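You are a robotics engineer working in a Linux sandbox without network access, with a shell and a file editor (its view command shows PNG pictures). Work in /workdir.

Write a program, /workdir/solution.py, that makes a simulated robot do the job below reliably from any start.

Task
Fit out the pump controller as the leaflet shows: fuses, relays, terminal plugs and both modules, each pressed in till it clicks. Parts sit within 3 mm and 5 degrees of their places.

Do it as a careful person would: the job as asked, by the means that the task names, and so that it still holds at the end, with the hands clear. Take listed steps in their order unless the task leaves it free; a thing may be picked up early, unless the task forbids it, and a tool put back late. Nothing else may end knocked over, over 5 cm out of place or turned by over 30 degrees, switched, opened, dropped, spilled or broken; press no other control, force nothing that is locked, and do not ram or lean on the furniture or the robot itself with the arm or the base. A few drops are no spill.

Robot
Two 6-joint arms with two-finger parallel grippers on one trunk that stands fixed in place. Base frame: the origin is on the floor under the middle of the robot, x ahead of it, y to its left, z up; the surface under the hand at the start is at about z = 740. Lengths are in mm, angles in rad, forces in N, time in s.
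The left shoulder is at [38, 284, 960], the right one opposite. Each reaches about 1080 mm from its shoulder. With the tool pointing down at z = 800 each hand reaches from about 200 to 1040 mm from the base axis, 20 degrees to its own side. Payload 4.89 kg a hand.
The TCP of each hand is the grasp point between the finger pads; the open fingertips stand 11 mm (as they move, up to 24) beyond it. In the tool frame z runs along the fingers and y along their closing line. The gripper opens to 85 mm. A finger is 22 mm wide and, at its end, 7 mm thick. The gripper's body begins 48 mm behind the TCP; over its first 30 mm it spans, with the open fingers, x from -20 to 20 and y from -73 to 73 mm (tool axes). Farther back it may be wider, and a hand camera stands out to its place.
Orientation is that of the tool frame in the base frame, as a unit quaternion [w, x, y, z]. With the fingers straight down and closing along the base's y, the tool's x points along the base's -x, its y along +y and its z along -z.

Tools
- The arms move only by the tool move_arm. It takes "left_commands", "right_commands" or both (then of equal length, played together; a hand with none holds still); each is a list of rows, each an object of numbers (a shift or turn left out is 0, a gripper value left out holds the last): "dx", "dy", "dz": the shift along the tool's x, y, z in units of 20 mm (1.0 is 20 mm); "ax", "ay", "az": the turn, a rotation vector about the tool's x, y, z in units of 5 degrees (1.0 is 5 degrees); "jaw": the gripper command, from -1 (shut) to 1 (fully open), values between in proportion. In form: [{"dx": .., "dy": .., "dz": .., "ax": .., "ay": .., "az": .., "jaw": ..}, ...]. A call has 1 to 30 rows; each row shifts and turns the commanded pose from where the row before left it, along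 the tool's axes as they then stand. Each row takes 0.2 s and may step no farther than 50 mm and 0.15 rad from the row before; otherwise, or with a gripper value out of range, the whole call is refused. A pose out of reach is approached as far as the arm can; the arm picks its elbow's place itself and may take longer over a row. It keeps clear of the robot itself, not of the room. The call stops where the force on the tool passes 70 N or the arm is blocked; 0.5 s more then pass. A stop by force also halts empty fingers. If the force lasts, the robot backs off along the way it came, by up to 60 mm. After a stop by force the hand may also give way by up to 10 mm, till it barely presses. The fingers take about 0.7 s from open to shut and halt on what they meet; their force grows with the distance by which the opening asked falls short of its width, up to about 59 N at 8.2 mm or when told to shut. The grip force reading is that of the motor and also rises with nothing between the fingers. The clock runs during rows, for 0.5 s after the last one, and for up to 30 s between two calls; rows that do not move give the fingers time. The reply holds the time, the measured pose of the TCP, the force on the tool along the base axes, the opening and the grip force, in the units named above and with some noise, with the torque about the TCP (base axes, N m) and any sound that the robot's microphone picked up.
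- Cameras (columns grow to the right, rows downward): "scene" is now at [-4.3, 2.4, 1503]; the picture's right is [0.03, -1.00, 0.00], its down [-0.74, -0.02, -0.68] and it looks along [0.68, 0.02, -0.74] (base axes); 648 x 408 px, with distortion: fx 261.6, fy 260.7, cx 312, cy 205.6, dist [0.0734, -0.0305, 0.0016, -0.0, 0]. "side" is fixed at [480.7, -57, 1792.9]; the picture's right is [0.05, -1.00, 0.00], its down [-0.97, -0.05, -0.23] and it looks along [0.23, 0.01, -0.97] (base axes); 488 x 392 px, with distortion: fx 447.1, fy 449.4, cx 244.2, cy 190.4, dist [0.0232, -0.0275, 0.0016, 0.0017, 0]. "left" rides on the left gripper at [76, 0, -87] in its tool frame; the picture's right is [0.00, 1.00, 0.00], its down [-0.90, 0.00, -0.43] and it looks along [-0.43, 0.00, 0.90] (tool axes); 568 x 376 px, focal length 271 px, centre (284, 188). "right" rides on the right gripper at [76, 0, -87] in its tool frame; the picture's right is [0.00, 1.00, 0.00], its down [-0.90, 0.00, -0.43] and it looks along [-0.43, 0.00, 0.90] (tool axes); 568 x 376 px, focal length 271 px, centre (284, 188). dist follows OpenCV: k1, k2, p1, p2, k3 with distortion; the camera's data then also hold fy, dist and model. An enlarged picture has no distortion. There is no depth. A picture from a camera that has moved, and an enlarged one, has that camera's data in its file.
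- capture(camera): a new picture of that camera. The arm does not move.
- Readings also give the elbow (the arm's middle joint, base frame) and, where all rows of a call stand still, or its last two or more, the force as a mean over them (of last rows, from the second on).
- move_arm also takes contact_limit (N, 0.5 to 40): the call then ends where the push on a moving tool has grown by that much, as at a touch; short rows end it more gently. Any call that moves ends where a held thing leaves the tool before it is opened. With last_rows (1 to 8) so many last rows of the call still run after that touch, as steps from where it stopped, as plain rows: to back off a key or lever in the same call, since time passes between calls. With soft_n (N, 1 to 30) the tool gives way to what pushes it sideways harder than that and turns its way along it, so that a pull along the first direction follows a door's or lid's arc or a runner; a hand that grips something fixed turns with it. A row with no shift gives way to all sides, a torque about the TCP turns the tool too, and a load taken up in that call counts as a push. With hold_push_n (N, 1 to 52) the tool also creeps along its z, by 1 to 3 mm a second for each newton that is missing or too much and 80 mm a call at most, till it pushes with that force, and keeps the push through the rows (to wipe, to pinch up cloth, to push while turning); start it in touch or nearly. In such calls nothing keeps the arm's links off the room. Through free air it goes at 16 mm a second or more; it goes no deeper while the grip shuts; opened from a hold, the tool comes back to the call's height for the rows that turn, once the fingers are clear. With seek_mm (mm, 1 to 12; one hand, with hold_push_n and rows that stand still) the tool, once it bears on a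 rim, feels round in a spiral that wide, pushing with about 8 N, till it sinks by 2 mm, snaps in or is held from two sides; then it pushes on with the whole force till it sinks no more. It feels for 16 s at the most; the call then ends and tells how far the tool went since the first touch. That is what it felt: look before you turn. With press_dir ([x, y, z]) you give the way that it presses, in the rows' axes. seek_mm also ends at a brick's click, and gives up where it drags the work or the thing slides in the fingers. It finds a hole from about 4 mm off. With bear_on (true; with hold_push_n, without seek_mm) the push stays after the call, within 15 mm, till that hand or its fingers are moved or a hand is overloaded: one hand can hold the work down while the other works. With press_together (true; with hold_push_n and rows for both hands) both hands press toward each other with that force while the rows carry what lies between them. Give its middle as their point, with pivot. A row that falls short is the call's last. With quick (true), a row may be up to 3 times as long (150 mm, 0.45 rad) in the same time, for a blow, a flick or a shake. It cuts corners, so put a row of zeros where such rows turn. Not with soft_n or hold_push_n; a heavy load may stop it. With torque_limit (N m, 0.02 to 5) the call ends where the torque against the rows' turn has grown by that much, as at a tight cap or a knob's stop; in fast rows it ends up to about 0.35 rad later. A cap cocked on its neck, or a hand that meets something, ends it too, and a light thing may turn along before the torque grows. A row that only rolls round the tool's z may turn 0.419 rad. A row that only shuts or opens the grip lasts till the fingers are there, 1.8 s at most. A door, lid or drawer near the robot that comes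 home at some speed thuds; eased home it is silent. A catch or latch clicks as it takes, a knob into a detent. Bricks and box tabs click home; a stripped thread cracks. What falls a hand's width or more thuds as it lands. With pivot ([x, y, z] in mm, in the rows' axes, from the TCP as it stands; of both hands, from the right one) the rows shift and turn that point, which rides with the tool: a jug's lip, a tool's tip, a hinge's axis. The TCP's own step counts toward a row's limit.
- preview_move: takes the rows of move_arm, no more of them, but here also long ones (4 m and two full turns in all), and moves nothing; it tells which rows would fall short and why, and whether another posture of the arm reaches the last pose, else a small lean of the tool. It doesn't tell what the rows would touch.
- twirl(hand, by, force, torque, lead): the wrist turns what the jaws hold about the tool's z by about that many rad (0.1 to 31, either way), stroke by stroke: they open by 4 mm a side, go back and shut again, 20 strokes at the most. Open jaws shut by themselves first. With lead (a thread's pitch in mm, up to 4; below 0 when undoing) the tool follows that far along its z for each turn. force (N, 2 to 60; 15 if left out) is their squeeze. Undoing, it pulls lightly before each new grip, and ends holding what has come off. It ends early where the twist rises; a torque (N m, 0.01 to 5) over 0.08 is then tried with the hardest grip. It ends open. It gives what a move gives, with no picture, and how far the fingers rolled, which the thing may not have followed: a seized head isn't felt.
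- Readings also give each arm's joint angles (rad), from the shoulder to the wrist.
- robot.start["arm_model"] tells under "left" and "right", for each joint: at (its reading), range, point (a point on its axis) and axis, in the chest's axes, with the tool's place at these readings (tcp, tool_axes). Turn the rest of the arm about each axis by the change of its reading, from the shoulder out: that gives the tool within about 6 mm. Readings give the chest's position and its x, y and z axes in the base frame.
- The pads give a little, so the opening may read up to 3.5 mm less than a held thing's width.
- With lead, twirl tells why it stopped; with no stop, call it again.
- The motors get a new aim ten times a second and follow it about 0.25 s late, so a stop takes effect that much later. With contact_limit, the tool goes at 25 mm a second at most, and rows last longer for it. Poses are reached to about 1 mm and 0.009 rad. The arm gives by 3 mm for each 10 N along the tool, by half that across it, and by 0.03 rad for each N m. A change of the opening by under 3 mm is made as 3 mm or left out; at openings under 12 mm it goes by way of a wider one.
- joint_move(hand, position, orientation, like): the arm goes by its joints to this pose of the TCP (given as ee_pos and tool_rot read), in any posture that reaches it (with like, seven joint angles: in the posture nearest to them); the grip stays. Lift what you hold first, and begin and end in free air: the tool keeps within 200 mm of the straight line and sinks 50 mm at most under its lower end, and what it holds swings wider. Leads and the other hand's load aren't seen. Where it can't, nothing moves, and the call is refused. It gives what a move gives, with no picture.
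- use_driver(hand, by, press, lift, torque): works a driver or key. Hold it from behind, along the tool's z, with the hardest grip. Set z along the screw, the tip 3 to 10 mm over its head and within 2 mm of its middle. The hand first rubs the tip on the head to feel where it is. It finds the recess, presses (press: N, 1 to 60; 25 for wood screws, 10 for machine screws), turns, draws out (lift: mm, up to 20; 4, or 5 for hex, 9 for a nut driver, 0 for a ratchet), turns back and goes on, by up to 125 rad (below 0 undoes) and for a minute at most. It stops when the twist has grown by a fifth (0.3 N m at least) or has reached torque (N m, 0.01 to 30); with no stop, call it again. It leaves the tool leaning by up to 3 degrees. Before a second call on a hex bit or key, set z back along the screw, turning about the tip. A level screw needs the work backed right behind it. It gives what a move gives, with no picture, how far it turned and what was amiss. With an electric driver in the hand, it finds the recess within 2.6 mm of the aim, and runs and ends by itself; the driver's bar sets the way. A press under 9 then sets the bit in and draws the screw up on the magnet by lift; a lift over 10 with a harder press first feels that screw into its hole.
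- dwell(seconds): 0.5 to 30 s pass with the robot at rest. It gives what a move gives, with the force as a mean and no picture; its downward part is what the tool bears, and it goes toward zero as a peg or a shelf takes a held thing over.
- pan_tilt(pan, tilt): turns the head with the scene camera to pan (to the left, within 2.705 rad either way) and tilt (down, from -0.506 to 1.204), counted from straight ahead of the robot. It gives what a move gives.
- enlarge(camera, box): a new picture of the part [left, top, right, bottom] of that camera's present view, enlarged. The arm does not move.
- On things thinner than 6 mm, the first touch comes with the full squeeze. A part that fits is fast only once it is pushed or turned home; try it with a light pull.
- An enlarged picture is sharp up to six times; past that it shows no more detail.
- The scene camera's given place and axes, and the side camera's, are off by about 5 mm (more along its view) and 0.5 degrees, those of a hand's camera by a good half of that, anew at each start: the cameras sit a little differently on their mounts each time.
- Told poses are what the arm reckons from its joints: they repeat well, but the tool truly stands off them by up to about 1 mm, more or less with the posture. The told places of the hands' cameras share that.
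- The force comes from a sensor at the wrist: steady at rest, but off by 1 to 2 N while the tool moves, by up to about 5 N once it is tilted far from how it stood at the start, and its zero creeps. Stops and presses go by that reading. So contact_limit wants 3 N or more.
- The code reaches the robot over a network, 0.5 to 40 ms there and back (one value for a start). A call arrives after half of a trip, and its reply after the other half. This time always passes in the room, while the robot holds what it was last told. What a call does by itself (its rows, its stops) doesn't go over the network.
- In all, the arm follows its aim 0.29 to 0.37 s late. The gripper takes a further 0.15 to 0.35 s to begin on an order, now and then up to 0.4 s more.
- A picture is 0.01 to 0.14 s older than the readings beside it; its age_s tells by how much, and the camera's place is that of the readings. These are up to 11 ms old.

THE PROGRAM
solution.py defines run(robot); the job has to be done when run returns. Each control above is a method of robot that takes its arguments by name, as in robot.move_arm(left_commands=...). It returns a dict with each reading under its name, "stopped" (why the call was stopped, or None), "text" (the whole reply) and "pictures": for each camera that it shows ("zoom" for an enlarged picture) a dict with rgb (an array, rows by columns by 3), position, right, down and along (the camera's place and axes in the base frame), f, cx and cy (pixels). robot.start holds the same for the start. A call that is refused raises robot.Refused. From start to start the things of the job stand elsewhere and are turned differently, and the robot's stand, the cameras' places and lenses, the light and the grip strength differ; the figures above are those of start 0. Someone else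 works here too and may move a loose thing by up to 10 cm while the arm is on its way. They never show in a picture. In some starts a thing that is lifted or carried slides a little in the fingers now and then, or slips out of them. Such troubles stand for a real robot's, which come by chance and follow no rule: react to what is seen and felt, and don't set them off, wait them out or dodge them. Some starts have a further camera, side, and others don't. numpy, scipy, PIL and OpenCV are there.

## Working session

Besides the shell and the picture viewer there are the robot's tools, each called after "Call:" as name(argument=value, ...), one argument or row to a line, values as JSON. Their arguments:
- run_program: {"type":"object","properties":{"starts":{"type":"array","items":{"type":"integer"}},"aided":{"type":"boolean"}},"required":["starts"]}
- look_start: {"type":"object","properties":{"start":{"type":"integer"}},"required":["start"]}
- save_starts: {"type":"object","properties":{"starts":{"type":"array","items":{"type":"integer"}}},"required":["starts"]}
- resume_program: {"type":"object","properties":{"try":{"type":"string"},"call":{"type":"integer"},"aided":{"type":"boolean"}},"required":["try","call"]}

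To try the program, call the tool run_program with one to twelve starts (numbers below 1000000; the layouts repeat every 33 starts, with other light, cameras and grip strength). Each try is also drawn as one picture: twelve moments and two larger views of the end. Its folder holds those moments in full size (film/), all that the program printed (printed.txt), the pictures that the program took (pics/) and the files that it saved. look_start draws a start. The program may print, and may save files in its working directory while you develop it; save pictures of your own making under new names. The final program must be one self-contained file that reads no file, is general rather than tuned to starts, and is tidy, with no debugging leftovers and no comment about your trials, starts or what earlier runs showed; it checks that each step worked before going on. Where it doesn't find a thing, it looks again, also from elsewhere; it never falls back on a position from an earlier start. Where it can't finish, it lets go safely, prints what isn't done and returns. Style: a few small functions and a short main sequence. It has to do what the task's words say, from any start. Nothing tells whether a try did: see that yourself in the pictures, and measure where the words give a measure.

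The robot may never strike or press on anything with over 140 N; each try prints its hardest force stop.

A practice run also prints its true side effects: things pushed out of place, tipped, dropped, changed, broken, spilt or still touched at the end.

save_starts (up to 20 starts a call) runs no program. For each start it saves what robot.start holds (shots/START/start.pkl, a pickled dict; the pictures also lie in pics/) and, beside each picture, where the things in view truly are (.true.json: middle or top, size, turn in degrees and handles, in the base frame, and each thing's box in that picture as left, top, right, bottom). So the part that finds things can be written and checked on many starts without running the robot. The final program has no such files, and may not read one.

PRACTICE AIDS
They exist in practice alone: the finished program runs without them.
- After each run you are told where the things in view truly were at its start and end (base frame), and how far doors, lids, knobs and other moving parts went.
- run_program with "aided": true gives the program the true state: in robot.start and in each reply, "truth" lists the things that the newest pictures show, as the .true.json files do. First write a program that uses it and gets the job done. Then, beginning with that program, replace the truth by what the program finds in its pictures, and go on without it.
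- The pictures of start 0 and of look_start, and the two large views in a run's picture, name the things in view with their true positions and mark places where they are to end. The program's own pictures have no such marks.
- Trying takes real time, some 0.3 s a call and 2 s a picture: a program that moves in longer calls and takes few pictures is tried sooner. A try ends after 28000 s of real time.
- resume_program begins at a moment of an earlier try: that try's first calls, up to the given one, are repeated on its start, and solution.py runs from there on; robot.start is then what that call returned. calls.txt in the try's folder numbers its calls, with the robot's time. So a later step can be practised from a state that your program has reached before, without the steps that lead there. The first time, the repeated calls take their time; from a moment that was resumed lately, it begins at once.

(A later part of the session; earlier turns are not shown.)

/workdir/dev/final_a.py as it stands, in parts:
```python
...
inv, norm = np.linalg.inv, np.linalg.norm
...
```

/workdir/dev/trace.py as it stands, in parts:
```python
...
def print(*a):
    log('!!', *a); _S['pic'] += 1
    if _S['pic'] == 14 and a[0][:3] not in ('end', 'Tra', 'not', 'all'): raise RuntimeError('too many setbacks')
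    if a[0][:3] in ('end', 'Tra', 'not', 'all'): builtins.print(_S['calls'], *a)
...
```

Call:
run_program(
  starts=[226,227,228,229,230,231,232],
)

```text
start 226: the program ran to its end; ended at 1559 s after 994 calls; force stops 1, the hardest at 70 N; side effects: none; picture: runs/033_start226/film.png
truly, at the start (base frame, mm): pump controller middle [778.0, 79.0, 762.0], turned -91.0 degrees; pump relay middle [946.0, 144.0, 751.0], turned 78.0 degrees; pump fuse middle [929.0, 416.0, 745.0], turned 69.0 degrees; pump relay middle [727.0, 262.0, 754.0], turned 4.0 degrees; pump fuse middle [659.0, 411.0, 745.0], turned -33.0 degrees; pump relay middle [890.0, 321.0, 761.0], turned 22.0 degrees; pump fuse middle [919.0, 223.0, 745.0], turned 91.0 degrees; terminal plug middle [649.0, 10.0, 748.0], turned -120.0 degrees; terminal plug middle [740.0, -144.0, 758.0], turned -103.0 degrees; terminal plug middle [658.0, -301.0, 748.0], turned -150.0 degrees; network module middle [935.0, 78.0, 749.0], turned -124.0 degrees; display module middle [574.0, -234.0, 755.0], turned 163.0 degrees; parts board middle [678.0, -193.0, 751.0], turned -85.0 degrees; parts board middle [799.0, 392.0, 751.0], turned -84.0 degrees; stock carton middle [780.0, 630.0, 770.0], turned -87.0 degrees; stock carton middle [780.0, -430.0, 770.0], turned -92.0 degrees
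truly, at the end (base frame, mm): pump controller middle [778.0, 79.0, 762.0], turned -91.0 degrees; pump relay middle [827.0, 143.0, 781.0], turned -91.0 degrees; pump fuse middle [775.0, 144.0, 767.0], turned 89.0 degrees; pump relay middle [826.0, 88.0, 781.0], turned -91.0 degrees; pump fuse middle [774.0, 88.0, 767.0], turned -91.0 degrees; pump relay middle [828.0, 198.0, 781.0], turned -91.0 degrees; pump fuse middle [776.0, 199.0, 767.0], turned 89.0 degrees; terminal plug middle [723.0, 199.0, 769.0], turned -91.0 degrees; terminal plug middle [722.0, 139.0, 769.0], turned -90.0 degrees; terminal plug middle [721.0, 72.0, 769.0], turned -91.0 degrees; network module middle [825.0, 21.0, 780.0], turned -91.0 degrees; display module middle [740.0, -21.0, 769.0], turned -91.0 degrees; stock carton middle [780.0, 630.0, 770.0], turned -87.0 degrees
relay: stopped in row 9 (right hand): the held thing left the tool; the commanded pose is now the measured one
orange plug: stopped in row 14 (left hand): the held thing left the tool; the commanded pose is now the measured one
all parts are home

start 227: the program ran to its end; ended at 1474 s after 906 calls; force stops 0; side effects: none; picture: runs/033_start227/film.png
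truly, at the start (base frame, mm): pump controller middle [790.0, 100.0, 762.0], turned -90.0 degrees; pump relay middle [662.0, 399.0, 751.0], turned 147.0 degrees; pump fuse middle [916.0, 205.0, 745.0], turned 177.0 degrees; pump relay middle [941.0, 273.0, 751.0], turned 24.0 degrees; pump fuse middle [664.0, 232.0, 745.0], turned -53.0 degrees; pump relay middle [935.0, 322.0, 751.0], turned -98.0 degrees; pump fuse middle [847.0, 509.0, 745.0], turned 131.0 degrees; terminal plug middle [827.0, -320.0, 748.0], turned 78.0 degrees; terminal plug middle [898.0, -293.0, 748.0], turned -36.0 degrees; terminal plug middle [924.0, -73.0, 748.0], turned 107.0 degrees; network module middle [880.0, -167.0, 759.0], turned -148.0 degrees; display module middle [806.0, -99.0, 755.0], turned -2.0 degrees; parts board middle [800.0, -185.0, 751.0], turned -90.0 degrees
truly, at the end (base frame, mm): pump controller middle [790.0, 100.0, 762.0], turned -90.0 degrees; pump relay middle [838.0, 110.0, 781.0], turned -90.0 degrees; pump fuse middle [786.0, 110.0, 768.0], turned -90.0 degrees; pump relay middle [838.0, 165.0, 781.0], turned -90.0 degrees; pump fuse middle [786.0, 165.0, 767.0], turned 90.0 degrees; pump relay middle [838.0, 220.0, 781.0], turned -90.0 degrees; pump fuse middle [786.0, 220.0, 767.0], turned 90.0 degrees; terminal plug middle [734.0, 220.0, 769.0], turned -90.0 degrees; terminal plug middle [734.0, 160.0, 769.0], turned -90.0 degrees; terminal plug middle [734.0, 92.0, 769.0], turned -90.0 degrees; network module middle [838.0, 43.0, 780.0], turned -90.0 degrees; display module middle [754.0, 0.0, 769.0], turned -90.0 degrees; stock carton middle [780.0, 630.0, 770.0], turned -87.0 degrees
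blue plug: it did not come up with the fingers
all parts are home

start 228: the program ran to its end; ended at 1449 s after 816 calls; force stops 0; side effects: none; picture: runs/033_start228/film.png
truly, at the start (base frame, mm): pump controller middle [695.0, -58.0, 762.0], turned -13.0 degrees; pump relay middle [931.0, 225.0, 751.0], turned 114.0 degrees; pump fuse middle [776.0, 134.0, 745.0], turned 153.0 degrees; pump relay middle [652.0, 300.0, 751.0], turned 108.0 degrees; pump fuse middle [883.0, 222.0, 755.0], turned 69.0 degrees; pump relay middle [756.0, 398.0, 751.0], turned 1.0 degrees; pump fuse middle [669.0, 183.0, 745.0], turned -2.0 degrees; terminal plug middle [866.0, -318.0, 758.0], turned -78.0 degrees; terminal plug middle [868.0, -389.0, 748.0], turned -129.0 degrees; terminal plug middle [936.0, -164.0, 748.0], turned 87.0 degrees; network module middle [854.0, -257.0, 761.0], turned 95.0 degrees; display module middle [675.0, -378.0, 759.0], turned -175.0 degrees; parts board middle [796.0, -293.0, 751.0], turned -81.0 degrees; parts board middle [800.0, 285.0, 751.0], turned -90.0 degrees; stock carton middle [780.0, 530.0, 770.0], turned -87.0 degrees
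truly, at the end (base frame, mm): pump controller middle [695.0, -58.0, 762.0], turned -13.0 degrees; pump relay middle [696.0, -8.0, 782.0], turned -13.0 degrees; pump fuse middle [578.0, -35.0, 767.0], turned -13.0 degrees; pump relay middle [643.0, 3.0, 781.0], turned -13.0 degrees; pump fuse middle [685.0, -59.0, 767.0], turned 167.0 degrees; pump relay middle [589.0, 15.0, 782.0], turned -13.0 degrees; pump fuse middle [631.0, -47.0, 767.0], turned -13.0 degrees; terminal plug middle [566.0, -86.0, 770.0], turned -12.0 degrees; terminal plug middle [625.0, -99.0, 769.0], turned -12.0 degrees; terminal plug middle [691.0, -114.0, 769.0], turned -12.0 degrees; network module middle [762.0, -23.0, 780.0], turned -13.0 degrees; display module middle [785.0, -114.0, 769.0], turned -12.0 degrees; stock carton middle [780.0, -530.0, 770.0], turned -92.0 degrees; stock carton middle [780.0, 530.0, 770.0], turned -87.0 degrees
all parts are home

start 229: the program ran to its end; ended at 1439 s after 875 calls; force stops 0; side effects: none; picture: runs/033_start229/film.png
truly, at the start (base frame, mm): pump controller middle [790.0, -50.0, 762.0], turned -90.0 degrees; pump relay middle [615.0, 241.0, 757.0], turned -68.0 degrees; pump fuse middle [922.0, 319.0, 745.0], turned 54.0 degrees; pump relay middle [925.0, 66.0, 751.0], turned 71.0 degrees; pump fuse middle [905.0, 134.0, 745.0], turned 11.0 degrees; pump relay middle [664.0, -11.0, 751.0], turned -98.0 degrees; pump fuse middle [754.0, 320.0, 755.0], turned 127.0 degrees; terminal plug middle [660.0, -72.0, 748.0], turned 14.0 degrees; terminal plug middle [945.0, -217.0, 748.0], turned 166.0 degrees; terminal plug middle [804.0, -364.0, 762.0], turned -153.0 degrees; network module middle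 [617.0, -317.0, 749.0], turned -53.0 degrees; display module middle [858.0, -441.0, 752.0], turned 13.0 degrees; parts board middle [736.0, 255.0, 751.0], turned -108.0 degrees; stock carton middle [780.0, 480.0, 770.0], turned -87.0 degrees; parts board middle [753.0, -359.0, 751.0], turned -78.0 degrees; stock carton middle [950.0, 470.0, 770.0], turned -94.0 degrees
truly, at the end (base frame, mm): pump controller middle [790.0, -50.0, 762.0], turned -90.0 degrees; pump relay middle [838.0, 70.0, 781.0], turned -90.0 degrees; pump fuse middle [786.0, 70.0, 767.0], turned 90.0 degrees; pump relay middle [838.0, -40.0, 782.0], turned -90.0 degrees; pump fuse middle [786.0, 15.0, 767.0], turned -90.0 degrees; pump relay middle [838.0, 15.0, 781.0], turned -90.0 degrees; pump fuse middle [786.0, -40.0, 767.0], turned 90.0 degrees; terminal plug middle [734.0, 70.0, 769.0], turned -90.0 degrees; terminal plug middle [734.0, 10.0, 769.0], turned -90.0 degrees; terminal plug middle [734.0, -58.0, 769.0], turned -90.0 degrees; network module middle [838.0, -107.0, 780.0], turned -90.0 degrees; display module middle [754.0, -150.0, 769.0], turned -90.0 degrees; stock carton middle [780.0, -580.0, 770.0], turned -92.0 degrees; stock carton middle [780.0, 480.0, 770.0], turned -87.0 degrees
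fuse: it has moved
all parts are home

start 230: the program ran to its end; ended at 1497 s after 900 calls; force stops 0; side effects: none; picture: runs/033_start230/film.png
truly, at the start (base frame, mm): pump controller middle [790.0, 100.0, 762.0], turned -90.0 degrees; pump relay middle [704.0, 512.0, 751.0], turned 9.0 degrees; pump fuse middle [828.0, 501.0, 745.0], turned -150.0 degrees; pump relay middle [658.0, 442.0, 751.0], turned 23.0 degrees; pump fuse middle [671.0, 160.0, 745.0], turned -52.0 degrees; pump relay middle [892.0, 486.0, 757.0], turned 154.0 degrees; pump fuse middle [932.0, 400.0, 745.0], turned 144.0 degrees; terminal plug middle [654.0, -118.0, 748.0], turned -10.0 degrees; terminal plug middle [687.0, -144.0, 749.0], turned 87.0 degrees; terminal plug middle [726.0, -312.0, 748.0], turned 78.0 degrees; network module middle [924.0, -41.0, 749.0], turned 55.0 degrees; display module middle [914.0, -133.0, 753.0], turned 41.0 degrees; parts board middle [800.0, 385.0, 751.0], turned -90.0 degrees; parts board middle [800.0, -185.0, 751.0], turned -90.0 degrees; stock carton middle [780.0, -430.0, 770.0], turned -92.0 degrees; stock carton middle [780.0, 630.0, 770.0], turned -87.0 degrees
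truly, at the end (base frame, mm): pump controller middle [790.0, 100.0, 762.0], turned -90.0 degrees; pump relay middle [838.0, 220.0, 781.0], turned -90.0 degrees; pump fuse middle [786.0, 110.0, 767.0], turned -90.0 degrees; pump relay middle [838.0, 165.0, 781.0], turned -90.0 degrees; pump fuse middle [786.0, 165.0, 767.0], turned 90.0 degrees; pump relay middle [838.0, 110.0, 781.0], turned -90.0 degrees; pump fuse middle [786.0, 220.0, 767.0], turned 90.0 degrees; terminal plug middle [734.0, 220.0, 769.0], turned -90.0 degrees; terminal plug middle [734.0, 160.0, 769.0], turned -90.0 degrees; terminal plug middle [734.0, 92.0, 769.0], turned -90.0 degrees; network module middle [838.0, 43.0, 780.0], turned -90.0 degrees; display module middle [754.0, 0.0, 769.0], turned -90.0 degrees; stock carton middle [780.0, 630.0, 770.0], turned -87.0 degrees
all parts are home

start 231: the program ran to its end; ended at 1225 s after 737 calls; force stops 0; side effects: none; picture: runs/033_start231/film.png
truly, at the start (base frame, mm): pump controller middle [653.0, -34.0, 762.0], turned 0.0 degrees; pump relay middle [713.0, 300.0, 761.0], turned -113.0 degrees; pump fuse middle [685.0, 120.0, 745.0], turned 85.0 degrees; pump relay middle [917.0, 3.0, 751.0], turned -7.0 degrees; pump fuse middle [746.0, 83.0, 745.0], turned 36.0 degrees; pump relay middle [832.0, 161.0, 751.0], turned -40.0 degrees; pump fuse middle [949.0, 225.0, 745.0], turned 101.0 degrees; terminal plug middle [850.0, -283.0, 758.0], turned -146.0 degrees; terminal plug middle [717.0, -162.0, 748.0], turned -36.0 degrees; terminal plug middle [679.0, -287.0, 748.0], turned 38.0 degrees; network module middle [898.0, -266.0, 759.0], turned -88.0 degrees; display module middle [846.0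, -388.0, 753.0], turned 60.0 degrees; parts board middle [800.0, -285.0, 751.0], turned -90.0 degrees; parts board middle [709.0, 310.0, 751.0], turned -99.0 degrees; stock carton middle [780.0, -530.0, 770.0], turned -92.0 degrees
truly, at the end (base frame, mm): pump controller middle [653.0, -34.0, 762.0], turned 0.0 degrees; pump relay middle [533.0, 15.0, 781.0], turned 0.0 degrees; pump fuse middle [588.0, -38.0, 767.0], turned 0.0 degrees; pump relay middle [643.0, 14.0, 781.0], turned 0.0 degrees; pump fuse middle [643.0, -38.0, 767.0], turned 0.0 degrees; pump relay middle [588.0, 15.0, 781.0], turned 0.0 degrees; pump fuse middle [533.0, -37.0, 768.0], turned 180.0 degrees; terminal plug middle [533.0, -90.0, 769.0], turned 0.0 degrees; terminal plug middle [593.0, -90.0, 769.0], turned 0.0 degrees; terminal plug middle [660.0, -90.0, 769.0], turned -1.0 degrees; network module middle [710.0, 14.0, 780.0], turned 0.0 degrees; display module middle [753.0, -70.0, 769.0], turned 0.0 degrees; stock carton middle [780.0, -530.0, 770.0], turned -92.0 degrees; stock carton middle [780.0, 530.0, 770.0], turned -87.0 degrees
all parts are home

start 232: the program ran to its end; ended at 1590 s after 965 calls; force stops 0; side effects: none; picture: runs/033_start232/film.png
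truly, at the start (base frame, mm): pump controller middle [782.0, 51.0, 762.0], turned -89.0 degrees; pump relay middle [652.0, 126.0, 751.0], turned -128.0 degrees; pump fuse middle [695.0, 289.0, 745.0], turned 94.0 degrees; pump relay middle [766.0, 453.0, 754.0], turned -10.0 degrees; pump fuse middle [927.0, 159.0, 745.0], turned 175.0 degrees; pump relay middle [670.0, 415.0, 751.0], turned -5.0 degrees; pump fuse middle [823.0, 391.0, 755.0], turned -127.0 degrees; terminal plug middle [655.0, -18.0, 748.0], turned 29.0 degrees; terminal plug middle [798.0, -340.0, 749.0], turned 153.0 degrees; terminal plug middle [677.0, -357.0, 748.0], turned 12.0 degrees; network module middle [907.0, 35.0, 749.0], turned 102.0 degrees; display module middle [844.0, -213.0, 755.0], turned -178.0 degrees; parts board middle [730.0, -226.0, 751.0], turned -98.0 degrees
truly, at the end (base frame, mm): pump controller middle [782.0, 51.0, 762.0], turned -89.0 degrees; pump relay middle [829.0, 117.0, 781.0], turned -89.0 degrees; pump fuse middle [776.0, 171.0, 767.0], turned 91.0 degrees; pump relay middle [830.0, 62.0, 781.0], turned -89.0 degrees; pump fuse middle [777.0, 116.0, 767.0], turned 91.0 degrees; pump relay middle [828.0, 172.0, 781.0], turned -89.0 degrees; pump fuse middle [778.0, 61.0, 767.0], turned 91.0 degrees; terminal plug middle [724.0, 170.0, 769.0], turned -89.0 degrees; terminal plug middle [725.0, 110.0, 769.0], turned -89.0 degrees; terminal plug middle [726.0, 43.0, 769.0], turned -90.0 degrees; network module middle [830.0, -5.0, 780.0], turned -89.0 degrees; display module middle [747.0, -50.0, 769.0], turned -90.0 degrees; stock carton middle [780.0, 580.0, 770.0], turned -87.0 degrees; stock carton middle [780.0, -480.0, 770.0], turned -92.0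 degrees
orange plug: it has moved
all parts are home
```

```bash
cd /workdir && cmp solution.py dev/final_a.py && echo same && wc -l solution.py && ls runs | tail -10
```

```text
same
1376 solution.py
032_start81
032_start84
032_start85
033_start226
033_start227
033_start228
033_start229
033_start230
033_start231
033_start232
```

View /workdir/runs/033_start231/film.png

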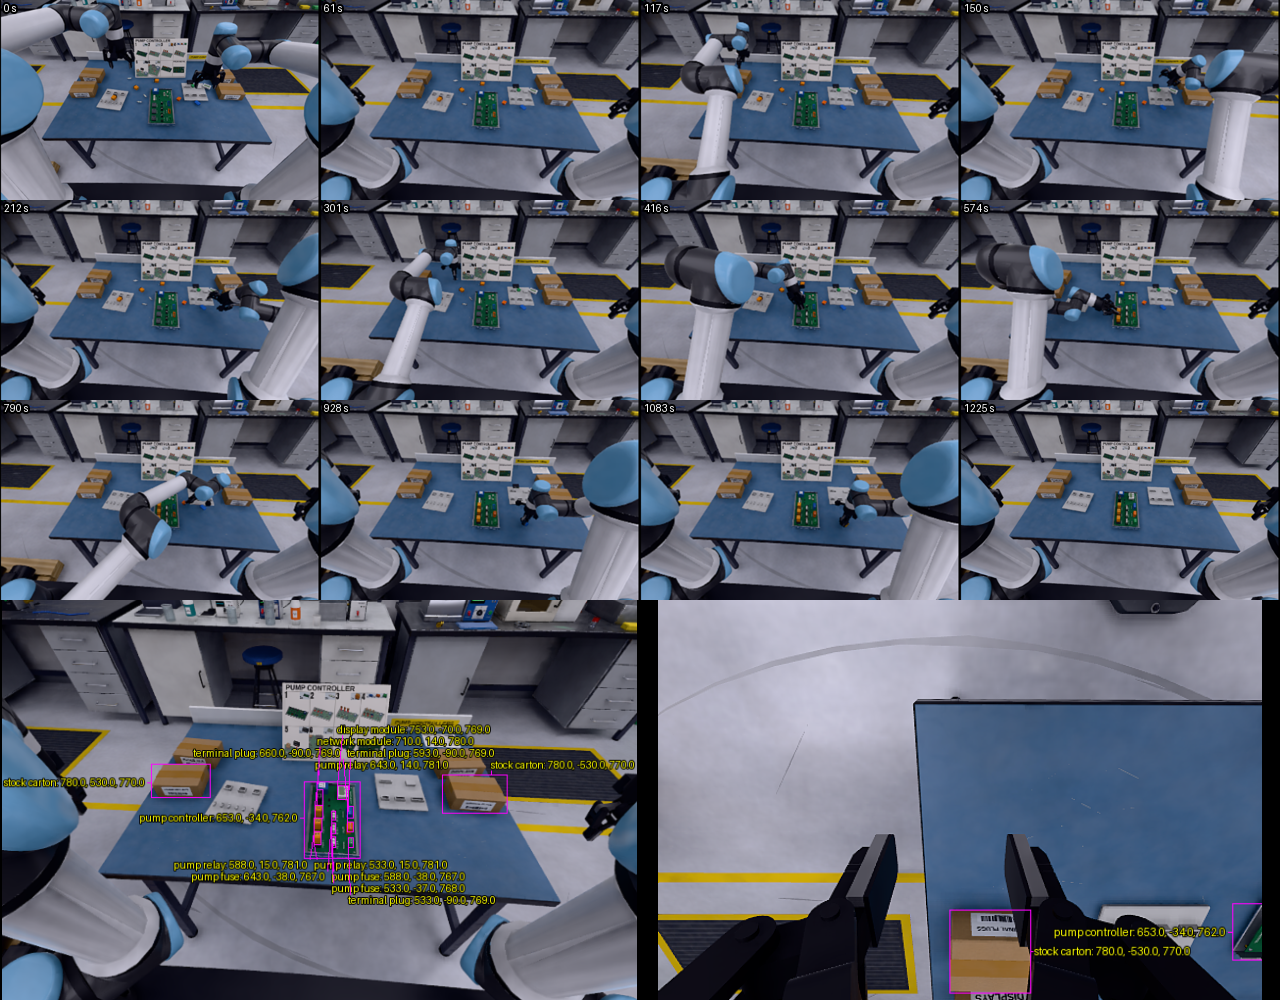

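Call:
run_program(
  starts=[233,234,235,236,237,238,239],
)

```text
start 233: the program ran to its end; ended at 1376 s after 845 calls; force stops 0; side effects: none; picture: runs/034_start233/film.png
truly, at the start (base frame, mm): pump controller middle [665.0, 9.0, 762.0], turned 152.0 degrees; pump relay middle [828.0, 338.0, 761.0], turned 71.0 degrees; pump fuse middle [746.0, 280.0, 755.0], turned -25.0 degrees; pump relay middle [921.0, 177.0, 751.0], turned 161.0 degrees; pump fuse middle [594.0, 298.0, 745.0], turned -59.0 degrees; pump relay middle [691.0, 338.0, 761.0], turned 168.0 degrees; pump fuse middle [937.0, 91.0, 745.0], turned -96.0 degrees; terminal plug middle [677.0, -290.0, 748.0], turned -32.0 degrees; terminal plug middle [801.0, -421.0, 748.0], turned 5.0 degrees; terminal plug middle [942.0, -225.0, 748.0], turned -112.0 degrees; network module middle [811.0, -226.0, 759.0], turned -103.0 degrees; display module middle [918.0, -337.0, 757.0], turned -101.0 degrees; parts board middle [810.0, -282.0, 751.0], turned -91.0 degrees; parts board middle [739.0, 306.0, 751.0], turned -55.0 degrees; stock carton middle [780.0, 530.0, 770.0], turned -87.0 degrees; stock carton middle [780.0, -530.0, 770.0], turned -92.0 degrees
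truly, at the end (base frame, mm): pump controller middle [665.0, 9.0, 762.0], turned 152.0 degrees; pump relay middle [652.0, -38.0, 781.0], turned 152.0 degrees; pump fuse middle [676.0, 7.0, 767.0], turned 152.0 degrees; pump relay middle [700.0, -64.0, 781.0], turned 152.0 degrees; pump fuse middle [724.0, -18.0, 767.0], turned 152.0 degrees; pump relay middle [748.0, -90.0, 781.0], turned 152.0 degrees; pump fuse middle [773.0, -44.0, 767.0], turned -28.0 degrees; terminal plug middle [797.0, 2.0, 769.0], turned 152.0 degrees; terminal plug middle [745.0, 30.0, 769.0], turned 152.0 degrees; terminal plug middle [685.0, 62.0, 769.0], turned 152.0 degrees; network module middle [592.0, -7.0, 780.0], turned 152.0 degrees; display module middle [594.0, 88.0, 769.0], turned 152.0 degrees; stock carton middle [780.0, -530.0, 770.0], turned -92.0 degrees; stock carton middle [780.0, 530.0, 770.0], turned -87.0 degrees
all parts are home

start 234: the program ran to its end; ended at 1475 s after 897 calls; force stops 0; side effects: none; picture: runs/034_start234/film.png
truly, at the start (base frame, mm): pump controller middle [761.0, 161.0, 762.0], turned -167.0 degrees; pump relay middle [859.0, 454.0, 758.0], turned 94.0 degrees; pump fuse middle [944.0, 440.0, 745.0], turned 75.0 degrees; pump relay middle [748.0, 519.0, 761.0], turned -86.0 degrees; pump fuse middle [677.0, 457.0, 755.0], turned 108.0 degrees; pump relay middle [815.0, 538.0, 756.0], turned 92.0 degrees; pump fuse middle [662.0, 317.0, 745.0], turned -127.0 degrees; terminal plug middle [843.0, -26.0, 748.0], turned 59.0 degrees; terminal plug middle [931.0, -97.0, 748.0], turned 152.0 degrees; terminal plug middle [926.0, -188.0, 748.0], turned 75.0 degrees; network module middle [621.0,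 -66.0, 749.0], turned 81.0 degrees; display module middle [654.0, -148.0, 755.0], turned 52.0 degrees; parts board middle [761.0, -142.0, 751.0], turned -71.0 degrees; parts board middle [752.0, 441.0, 751.0], turned -93.0 degrees; stock carton middle [780.0, -380.0, 770.0], turned -92.0 degrees
truly, at the end (base frame, mm): pump controller middle [761.0, 161.0, 762.0], turned -167.0 degrees; pump relay middle [782.0, 117.0, 781.0], turned -167.0 degrees; pump fuse middle [878.0, 192.0, 767.0], turned 13.0 degrees; pump relay middle [889.0, 141.0, 781.0], turned -167.0 degrees; pump fuse middle [770.0, 168.0, 767.0], turned -167.0 degrees; pump relay middle [835.0, 129.0, 781.0], turned -167.0 degrees; pump fuse middle [823.0, 180.0, 767.0], turned -167.0 degrees; terminal plug middle [865.0, 243.0, 769.0], turned -167.0 degrees; terminal plug middle [807.0, 230.0, 769.0], turned -167.0 degrees; terminal plug middle [740.0, 214.0, 769.0], turned -167.0 degrees; network module middle [716.0, 102.0, 780.0], turned -167.0 degrees; display module middle [656.0, 174.0, 769.0], turned -167.0 degrees; stock carton middle [780.0, 680.0, 770.0], turned -87.0 degrees; parts board middle [752.0, 441.0, 751.0], turned -93.0 degrees
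green plug: it sits askew in the fingers
all parts are home

start 235: the program ran to its end; ended at 1215 s after 779 calls; force stops 0; side effects: none; picture: runs/034_start235/film.png
truly, at the start (base frame, mm): pump controller middle [708.0, -52.0, 762.0], turned 176.0 degrees; pump relay middle [633.0, 285.0, 751.0], turned -89.0 degrees; pump fuse middle [920.0, 401.0, 745.0], turned -73.0 degrees; pump relay middle [898.0, 151.0, 751.0], turned 14.0 degrees; pump fuse middle [903.0, 75.0, 745.0], turned -117.0 degrees; pump relay middle [823.0, 362.0, 761.0], turned 119.0 degrees; pump fuse middle [710.0, 137.0, 745.0], turned 36.0 degrees; terminal plug middle [649.0, -256.0, 748.0], turned 13.0 degrees; terminal plug middle [675.0, -297.0, 749.0], turned -165.0 degrees; terminal plug middle [712.0, -219.0, 758.0], turned -90.0 degrees; network module middle [938.0, -204.0, 749.0], turned 146.0 degrees; display module middle [885.0, -328.0, 760.0], turned 40.0 degrees; parts board middle [800.0, -285.0, 751.0], turned -90.0 degrees; parts board middle [753.0, 272.0, 751.0], turned -84.0 degrees
truly, at the end (base frame, mm): pump controller middle [708.0, -52.0, 762.0], turned 176.0 degrees; pump relay middle [824.0, -108.0, 781.0], turned 176.0 degrees; pump fuse middle [829.0, -56.0, 767.0], turned 176.0 degrees; pump relay middle [770.0, -104.0, 781.0], turned 176.0 degrees; pump fuse middle [774.0, -52.0, 767.0], turned -4.0 degrees; pump relay middle [715.0, -100.0, 781.0], turned 176.0 degrees; pump fuse middle [719.0, -48.0, 767.0], turned -4.0 degrees; terminal plug middle [832.0, -4.0, 769.0], turned 176.0 degrees; terminal plug middle [772.0, 0.0, 769.0], turned 176.0 degrees; terminal plug middle [704.0, 5.0, 769.0], turned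 176.0 degrees; network module middle [648.0, -95.0, 780.0], turned 176.0 degrees; display module middle [612.0, -8.0, 769.0], turned 176.0 degrees; stock carton middle [780.0, 530.0, 770.0], turned -87.0 degrees; stock carton middle [780.0, -530.0, 770.0], turned -92.0 degrees
relay: it has moved
all parts are home

start 236: the program ran to its end; ended at 1401 s after 868 calls; force stops 0; side effects: none; picture: runs/034_start236/film.png
truly, at the start (base frame, mm): pump controller middle [707.0, 95.0, 762.0], turned -1.0 degrees; pump relay middle [705.0, 437.0, 751.0], turned 116.0 degrees; pump fuse middle [947.0, 353.0, 745.0], turned 104.0 degrees; pump relay middle [756.0, 239.0, 755.0], turned 161.0 degrees; pump fuse middle [744.0, 497.0, 745.0], turned -17.0 degrees; pump relay middle [939.0, 57.0, 751.0], turned 56.0 degrees; pump fuse middle [652.0, 335.0, 745.0], turned 73.0 degrees; terminal plug middle [784.0, -280.0, 750.0], turned 20.0 degrees; terminal plug middle [677.0, -238.0, 758.0], turned 91.0 degrees; terminal plug middle [930.0, -75.0, 748.0], turned 38.0 degrees; network module middle [756.0, -240.0, 761.0], turned -97.0 degrees; display module middle [772.0, -45.0, 751.0], turned 88.0 degrees; parts board middle [834.0, 366.0, 751.0], turned -72.0 degrees; parts board middle [750.0, -184.0, 751.0], turned -89.0 degrees; stock carton middle [780.0, 630.0, 770.0], turned -87.0 degrees; stock carton middle [780.0, -430.0, 770.0], turned -92.0 degrees
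truly, at the end (base frame, mm): pump controller middle [707.0, 95.0, 762.0], turned -1.0 degrees; pump relay middle [697.0, 143.0, 781.0], turned -1.0 degrees; pump fuse middle [697.0, 91.0, 767.0], turned -1.0 degrees; pump relay middle [587.0, 144.0, 782.0], turned -1.0 degrees; pump fuse middle [587.0, 92.0, 767.0], turned -1.0 degrees; pump relay middle [642.0, 144.0, 781.0], turned -1.0 degrees; pump fuse middle [642.0, 91.0, 767.0], turned -1.0 degrees; terminal plug middle [586.0, 40.0, 769.0], turned 0.0 degrees; terminal plug middle [646.0, 39.0, 769.0], turned 0.0 degrees; terminal plug middle [714.0, 38.0, 769.0], turned 0.0 degrees; network module middle [764.0, 142.0, 780.0], turned -1.0 degrees; display module middle [806.0, 58.0, 769.0], turned -1.0 degrees; stock carton middle [780.0, 630.0, 770.0], turned -87.0 degrees
all parts are home

start 237: the program ran to its end; ended at 1333 s after 846 calls; force stops 0; side effects: none; picture: runs/034_start237/film.png
truly, at the start (base frame, mm): pump controller middle [840.0, 50.0, 762.0], turned -90.0 degrees; pump relay middle [716.0, 422.0, 751.0], turned -106.0 degrees; pump fuse middle [726.0, 169.0, 745.0], turned 47.0 degrees; pump relay middle [989.0, 92.0, 751.0], turned -131.0 degrees; pump fuse middle [773.0, 254.0, 745.0], turned -12.0 degrees; pump relay middle [972.0, 260.0, 751.0], turned 152.0 degrees; pump fuse middle [900.0, 267.0, 752.0], turned 74.0 degrees; terminal plug middle [964.0, -274.0, 748.0], turned 164.0 degrees; terminal plug middle [767.0, -207.0, 758.0], turned -99.0 degrees; terminal plug middle [937.0, -346.0, 748.0], turned -130.0 degrees; network module middle [661.0, -320.0, 755.0], turned -162.0 degrees; display module middle [652.0, -232.0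, 759.0], turned -109.0 degrees; parts board middle [776.0, -266.0, 751.0], turned -90.0 degrees; parts board middle [868.0, 359.0, 751.0], turned -91.0 degrees; stock carton middle [830.0, 580.0, 770.0], turned -87.0 degrees; stock carton middle [830.0, -480.0, 770.0], turned -92.0 degrees
truly, at the end (base frame, mm): pump controller middle [840.0, 50.0, 762.0], turned -90.0 degrees; pump relay middle [888.0, 115.0, 781.0], turned -90.0 degrees; pump fuse middle [836.0, 170.0, 767.0], turned 90.0 degrees; pump relay middle [888.0, 170.0, 782.0], turned -90.0 degrees; pump fuse middle [836.0, 115.0, 767.0], turned 90.0 degrees; pump relay middle [888.0, 60.0, 781.0], turned -90.0 degrees; pump fuse middle [836.0, 60.0, 767.0], turned 90.0 degrees; terminal plug middle [784.0, 170.0, 769.0], turned -90.0 degrees; terminal plug middle [784.0, 110.0, 769.0], turned -90.0 degrees; terminal plug middle [784.0, 42.0, 769.0], turned -90.0 degrees; network module middle [888.0, -7.0, 780.0], turned -90.0 degrees; display module middle [804.0, -50.0, 769.0], turned -90.0 degrees
all parts are home

start 238: the program ran to its end; ended at 1356 s after 820 calls; force stops 0; side effects: none; picture: runs/034_start238/film.png
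truly, at the start (base frame, mm): pump controller middle [790.0, 0.0, 762.0], turned -90.0 degrees; pump relay middle [683.0, 392.0, 751.0], turned 29.0 degrees; pump fuse middle [802.0, 404.0, 745.0], turned 172.0 degrees; pump relay middle [933.0, 385.0, 751.0], turned -150.0 degrees; pump fuse middle [658.0, 169.0, 745.0], turned 79.0 degrees; pump relay middle [935.0, 217.0, 751.0], turned 40.0 degrees; pump fuse middle [686.0, 241.0, 745.0], turned 69.0 degrees; terminal plug middle [670.0, -90.0, 748.0], turned -85.0 degrees; terminal plug middle [942.0, -163.0, 748.0], turned -37.0 degrees; terminal plug middle [633.0, -237.0, 748.0], turned -126.0 degrees; network module middle [909.0, -63.0, 749.0], turned -122.0 degrees; display module middle [740.0, -397.0, 755.0], turned 146.0 degrees; parts board middle [752.0, -307.0, 751.0], turned -89.0 degrees; parts board middle [800.0, 285.0, 751.0], turned -90.0 degrees
truly, at the end (base frame, mm): pump controller middle [790.0, 0.0, 762.0], turned -90.0 degrees; pump relay middle [838.0, 65.0, 781.0], turned -90.0 degrees; pump fuse middle [786.0, 10.0, 767.0], turned 90.0 degrees; pump relay middle [838.0, 120.0, 781.0], turned -90.0 degrees; pump fuse middle [786.0, 65.0, 767.0], turned -90.0 degrees; pump relay middle [838.0, 10.0, 781.0], turned -90.0 degrees; pump fuse middle [786.0, 120.0, 767.0], turned -90.0 degrees; terminal plug middle [734.0, 120.0, 769.0], turned -91.0 degrees; terminal plug middle [734.0, 60.0, 769.0], turned -91.0 degrees; terminal plug middle [734.0, -8.0, 769.0], turned -91.0 degrees; network module middle [838.0, -57.0, 780.0], turned -90.0 degrees; display module middle [754.0, -100.0, 769.0], turned -90.0 degrees; stock carton middle [780.0, -530.0, 770.0], turned -92.0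 degrees; stock carton middle [780.0, 530.0, 770.0], turned -87.0 degrees
relay: it has moved
all parts are home

start 239: the program ran to its end; ended at 1253 s after 791 calls; force stops 0; side effects: none; picture: runs/034_start239/film.png
truly, at the start (base frame, mm): pump controller middle [700.0, -24.0, 762.0], turned -172.0 degrees; pump relay middle [923.0, 332.0, 751.0], turned -8.0 degrees; pump fuse middle [801.0, 194.0, 755.0], turned 115.0 degrees; pump relay middle [747.0, 353.0, 751.0], turned 7.0 degrees; pump fuse middle [865.0, 137.0, 745.0], turned 14.0 degrees; pump relay middle [705.0, 244.0, 761.0], turned 12.0 degrees; pump fuse middle [790.0, 363.0, 745.0], turned 95.0 degrees; terminal plug middle [915.0, -384.0, 748.0], turned -11.0 degrees; terminal plug middle [895.0, -426.0, 748.0], turned -146.0 degrees; terminal plug middle [776.0, -371.0, 758.0], turned -142.0 degrees; network module middle [671.0, -380.0, 755.0], turned -57.0 degrees; display module middle [882.0, -317.0, 755.0], turned -135.0 degrees; parts board middle [800.0, 235.0, 751.0], turned -90.0 degrees; parts board middle [783.0, -346.0, 751.0], turned -77.0 degrees; stock carton middle [780.0, 480.0, 770.0], turned -87.0 degrees
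truly, at the end (base frame, mm): pump controller middle [700.0, -24.0, 762.0], turned -172.0 degrees; pump relay middle [826.0, -54.0, 781.0], turned -172.0 degrees; pump fuse middle [709.0, -19.0, 767.0], turned 8.0 degrees; pump relay middle [771.0, -62.0, 781.0], turned -172.0 degrees; pump fuse middle [764.0, -11.0, 767.0], turned 8.0 degrees; pump relay middle [717.0, -70.0, 781.0], turned -172.0 degrees; pump fuse middle [818.0, -3.0, 767.0], turned 8.0 degrees; terminal plug middle [810.0, 49.0, 769.0], turned -171.0 degrees; terminal plug middle [751.0, 40.0, 769.0], turned -172.0 degrees; terminal plug middle [684.0, 30.0, 769.0], turned -172.0 degrees; network module middle [651.0, -80.0, 780.0], turned -172.0 degrees; display module middle [596.0, -3.0, 769.0], turned -171.0 degrees; stock carton middle [780.0, -580.0, 770.0], turned -92.0 degrees; stock carton middle [780.0, 480.0, 770.0], turned -87.0 degrees
all parts are home
```

```bash
cd /workdir && cmp solution.py dev/final_a.py && echo "solution.py unchanged" && ls runs/034_start234 | head -20 && for d in runs/033_* runs/034_*; do echo "== $d: $(tr '\n' '|' < $d/printed.txt | cut -c1-300)"; done
cat > /tmp/chk.py <<'EOF'
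import numpy as np
R={
233:((665,9,152),dict(relay=[(652,-38,781,152),(700,-64,781,152),(748,-90,781,152)],fuse=[(676,7,767,152),(724,-18,767,152),(773,-44,767,-28)],plug=[(797,2,769,152),(745,30,769,152),(685,62,769,152)],net=[(592,-7,780,152)],disp=[(594,88,769,152)])),
234:((761,161,-167),dict(relay=[(782,117,781,-167),(889,141,781,-167),(835,129,781,-167)],fuse=[(878,192,767,13),(770,168,767,-167),(823,180,767,-167)],plug=[(865,243,769,-167),(807,230,769,-167),(740,214,769,-167)],net=[(716,102,780,-167)],disp=[(656,174,769,-167)])),
235:((708,-52,176),dict(relay=[(824,-108,781,176),(770,-104,781,176),(715,-100,781,176)],fuse=[(829,-56,767,176),(774,-52,767,-4),(719,-48,767,-4)],plug=[(832,-4,769,176),(772,0,769,176),(704,5,769,176)],net=[(648,-95,780,176)],disp=[(612,-8,769,176)])),
236:((707,95,-1),dict(relay=[(697,143,781,-1),(587,144,782,-1),(642,144,781,-1)],fuse=[(697,91,767,-1),(587,92,767,-1),(642,91,767,-1)],plug=[(586,40,769,0),(646,39,769,0),(714,38,769,0)],net=[(764,142,780,-1)],disp=[(806,58,769,-1)])),
237:((840,50,-90),dict(relay=[(888,115,781,-90),(888,170,782,-90),(888,60,781,-90)],fuse=[(836,170,767,90),(836,115,767,90),(836,60,767,90)],plug=[(784,170,769,-90),(784,110,769,-90),(784,42,769,-90)],net=[(888,-7,780,-90)],disp=[(804,-50,769,-90)])),
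238:((790,0,-90),dict(relay=[(838,65,781,-90),(838,120,781,-90),(838,10,781,-90)],fuse=[(786,10,767,90),(786,65,767,-90),(786,120,767,-90)],plug=[(734,120,769,-91),(734,60,769,-91),(734,-8,769,-91)],net=[(838,-57,780,-90)],disp=[(754,-100,769,-90)])),
239:((700,-24,-172),dict(relay=[(826,-54,781,-172),(771,-62,781,-172),(717,-70,781,-172)],fuse=[(709,-19,767,8),(764,-11,767,8),(818,-3,767,8)],plug=[(810,49,769,-171),(751,40,769,-172),(684,30,769,-172)],net=[(651,-80,780,-172)],disp=[(596,-3,769,-171)])),
}
H=dict(relay=[(-120,48),(-65,48),(-10,48)],fuse=[(-120,-4),(-65,-4),(-10,-4)],plug=[(-120,-56),(-60,-56),(8,-56)],net=[(57,48)],disp=[(100,-36)])
for s,((x,y,a),P) in R.items():
    c,n=np.cos(np.radians(a)),np.sin(np.radians(a)); w=0;wa=0
    for k,L in P.items():
        for i,p in enumerate(L):
            d=np.array([p[0]-x,p[1]-y]); q=np.array([c*d[0]+n*d[1],-n*d[0]+c*d[1]])
            hs=[H[k][i]] if k=='plug' else H[k]
            w=max(w,min(np.linalg.norm(q-h) for h in hs))
            m=180 if k=='fuse' else 360
            wa=max(wa,abs((p[3]-a+m/2)%m-m/2))
    print(s,'worst offset %.1f mm, worst turn %.0f deg'%(w,wa))
EOF
python3 /tmp/chk.py; grep -n -E -- "-120|57|100, *-36" solution.py | head
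```

```text
solution.py unchanged
calls.txt
film
film.png
pics
printed.txt
solution.py
== runs/033_start226: relay: stopped in row 9 (right hand): the held thing left the tool; the commanded pose is now the measured one|orange plug: stopped in row 14 (left hand): the held thing left the tool; the commanded pose is now the measured one|all parts are home|
== runs/033_start227: blue plug: it did not come up with the fingers|all parts are home|
== runs/033_start228: all parts are home|
== runs/033_start229: fuse: it has moved|all parts are home|
== runs/033_start230: all parts are home|
== runs/033_start231: all parts are home|
== runs/033_start232: orange plug: it has moved|all parts are home|
== runs/034_start233: all parts are home|
== runs/034_start234: green plug: it sits askew in the fingers|all parts are home|
== runs/034_start235: relay: it has moved|all parts are home|
== runs/034_start236: all parts are home|
== runs/034_start237: all parts are home|
== runs/034_start238: relay: it has moved|all parts are home|
== runs/034_start239: all parts are home|
233 worst offset 0.9 mm, worst turn 0 deg
234 worst offset 1.0 mm, worst turn 0 deg
235 worst offset 1.7 mm, worst turn 0 deg
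236 worst offset 1.4 mm, worst turn 1 deg
237 worst offset 0.0 mm, worst turn 0 deg
238 worst offset 0.0 mm, worst turn 1 deg
239 worst offset 1.3 mm, worst turn 1 deg
274:    return np.sqrt(57 ** 2 - (opening / 2 - 6) ** 2) - 33
293:BAYS = (-120, -65, -10)
295:HEADERS = (("green", 3, -120), ("orange", 4, -60), ("blue", 5, 8))
309:         [("display module", DISPLAY, (100, -36, 26.9))])
```

View /workdir/runs/034_start234/film.png

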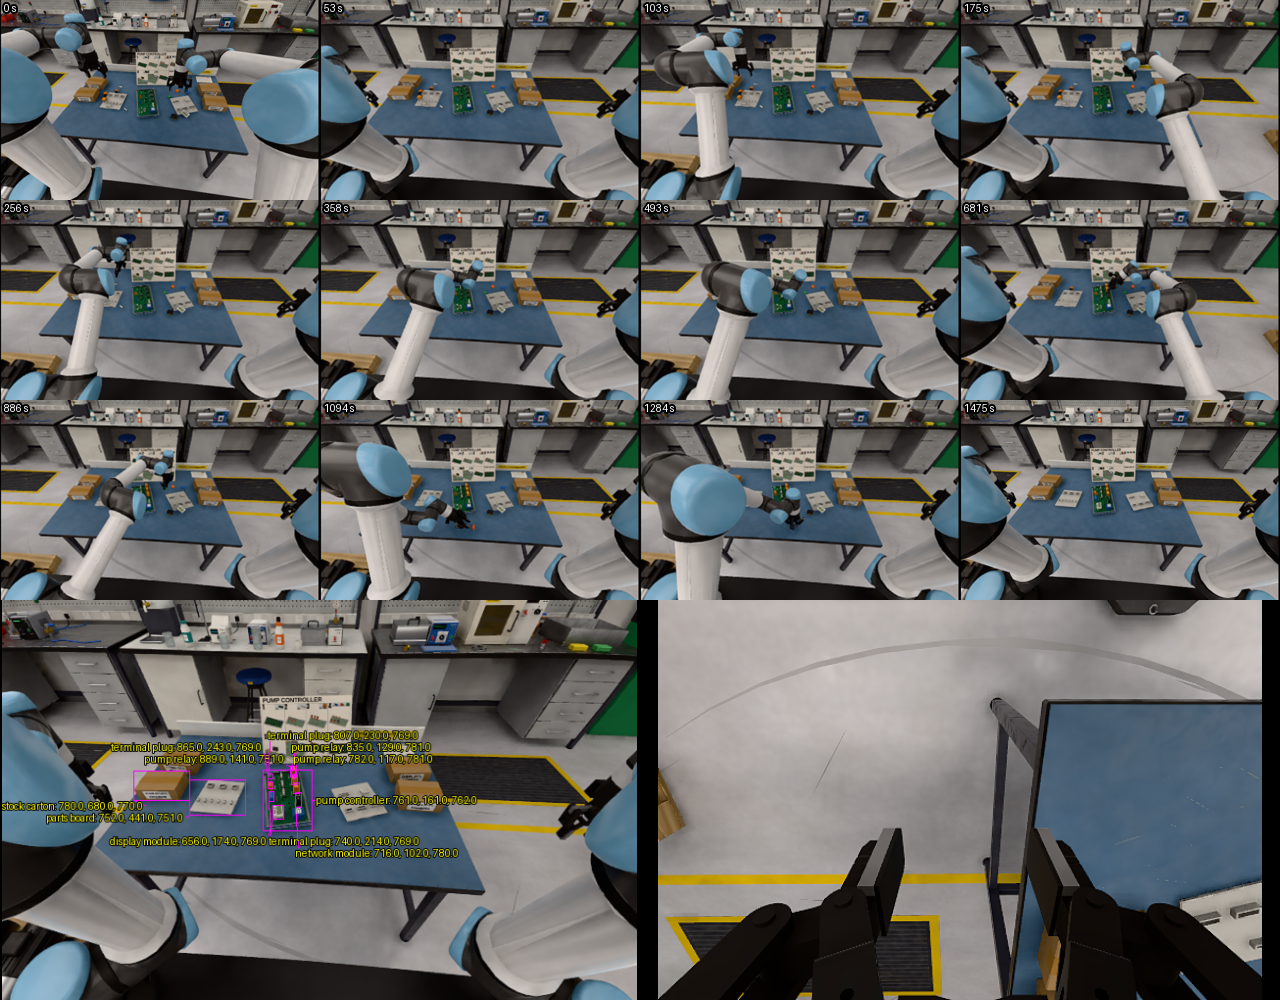

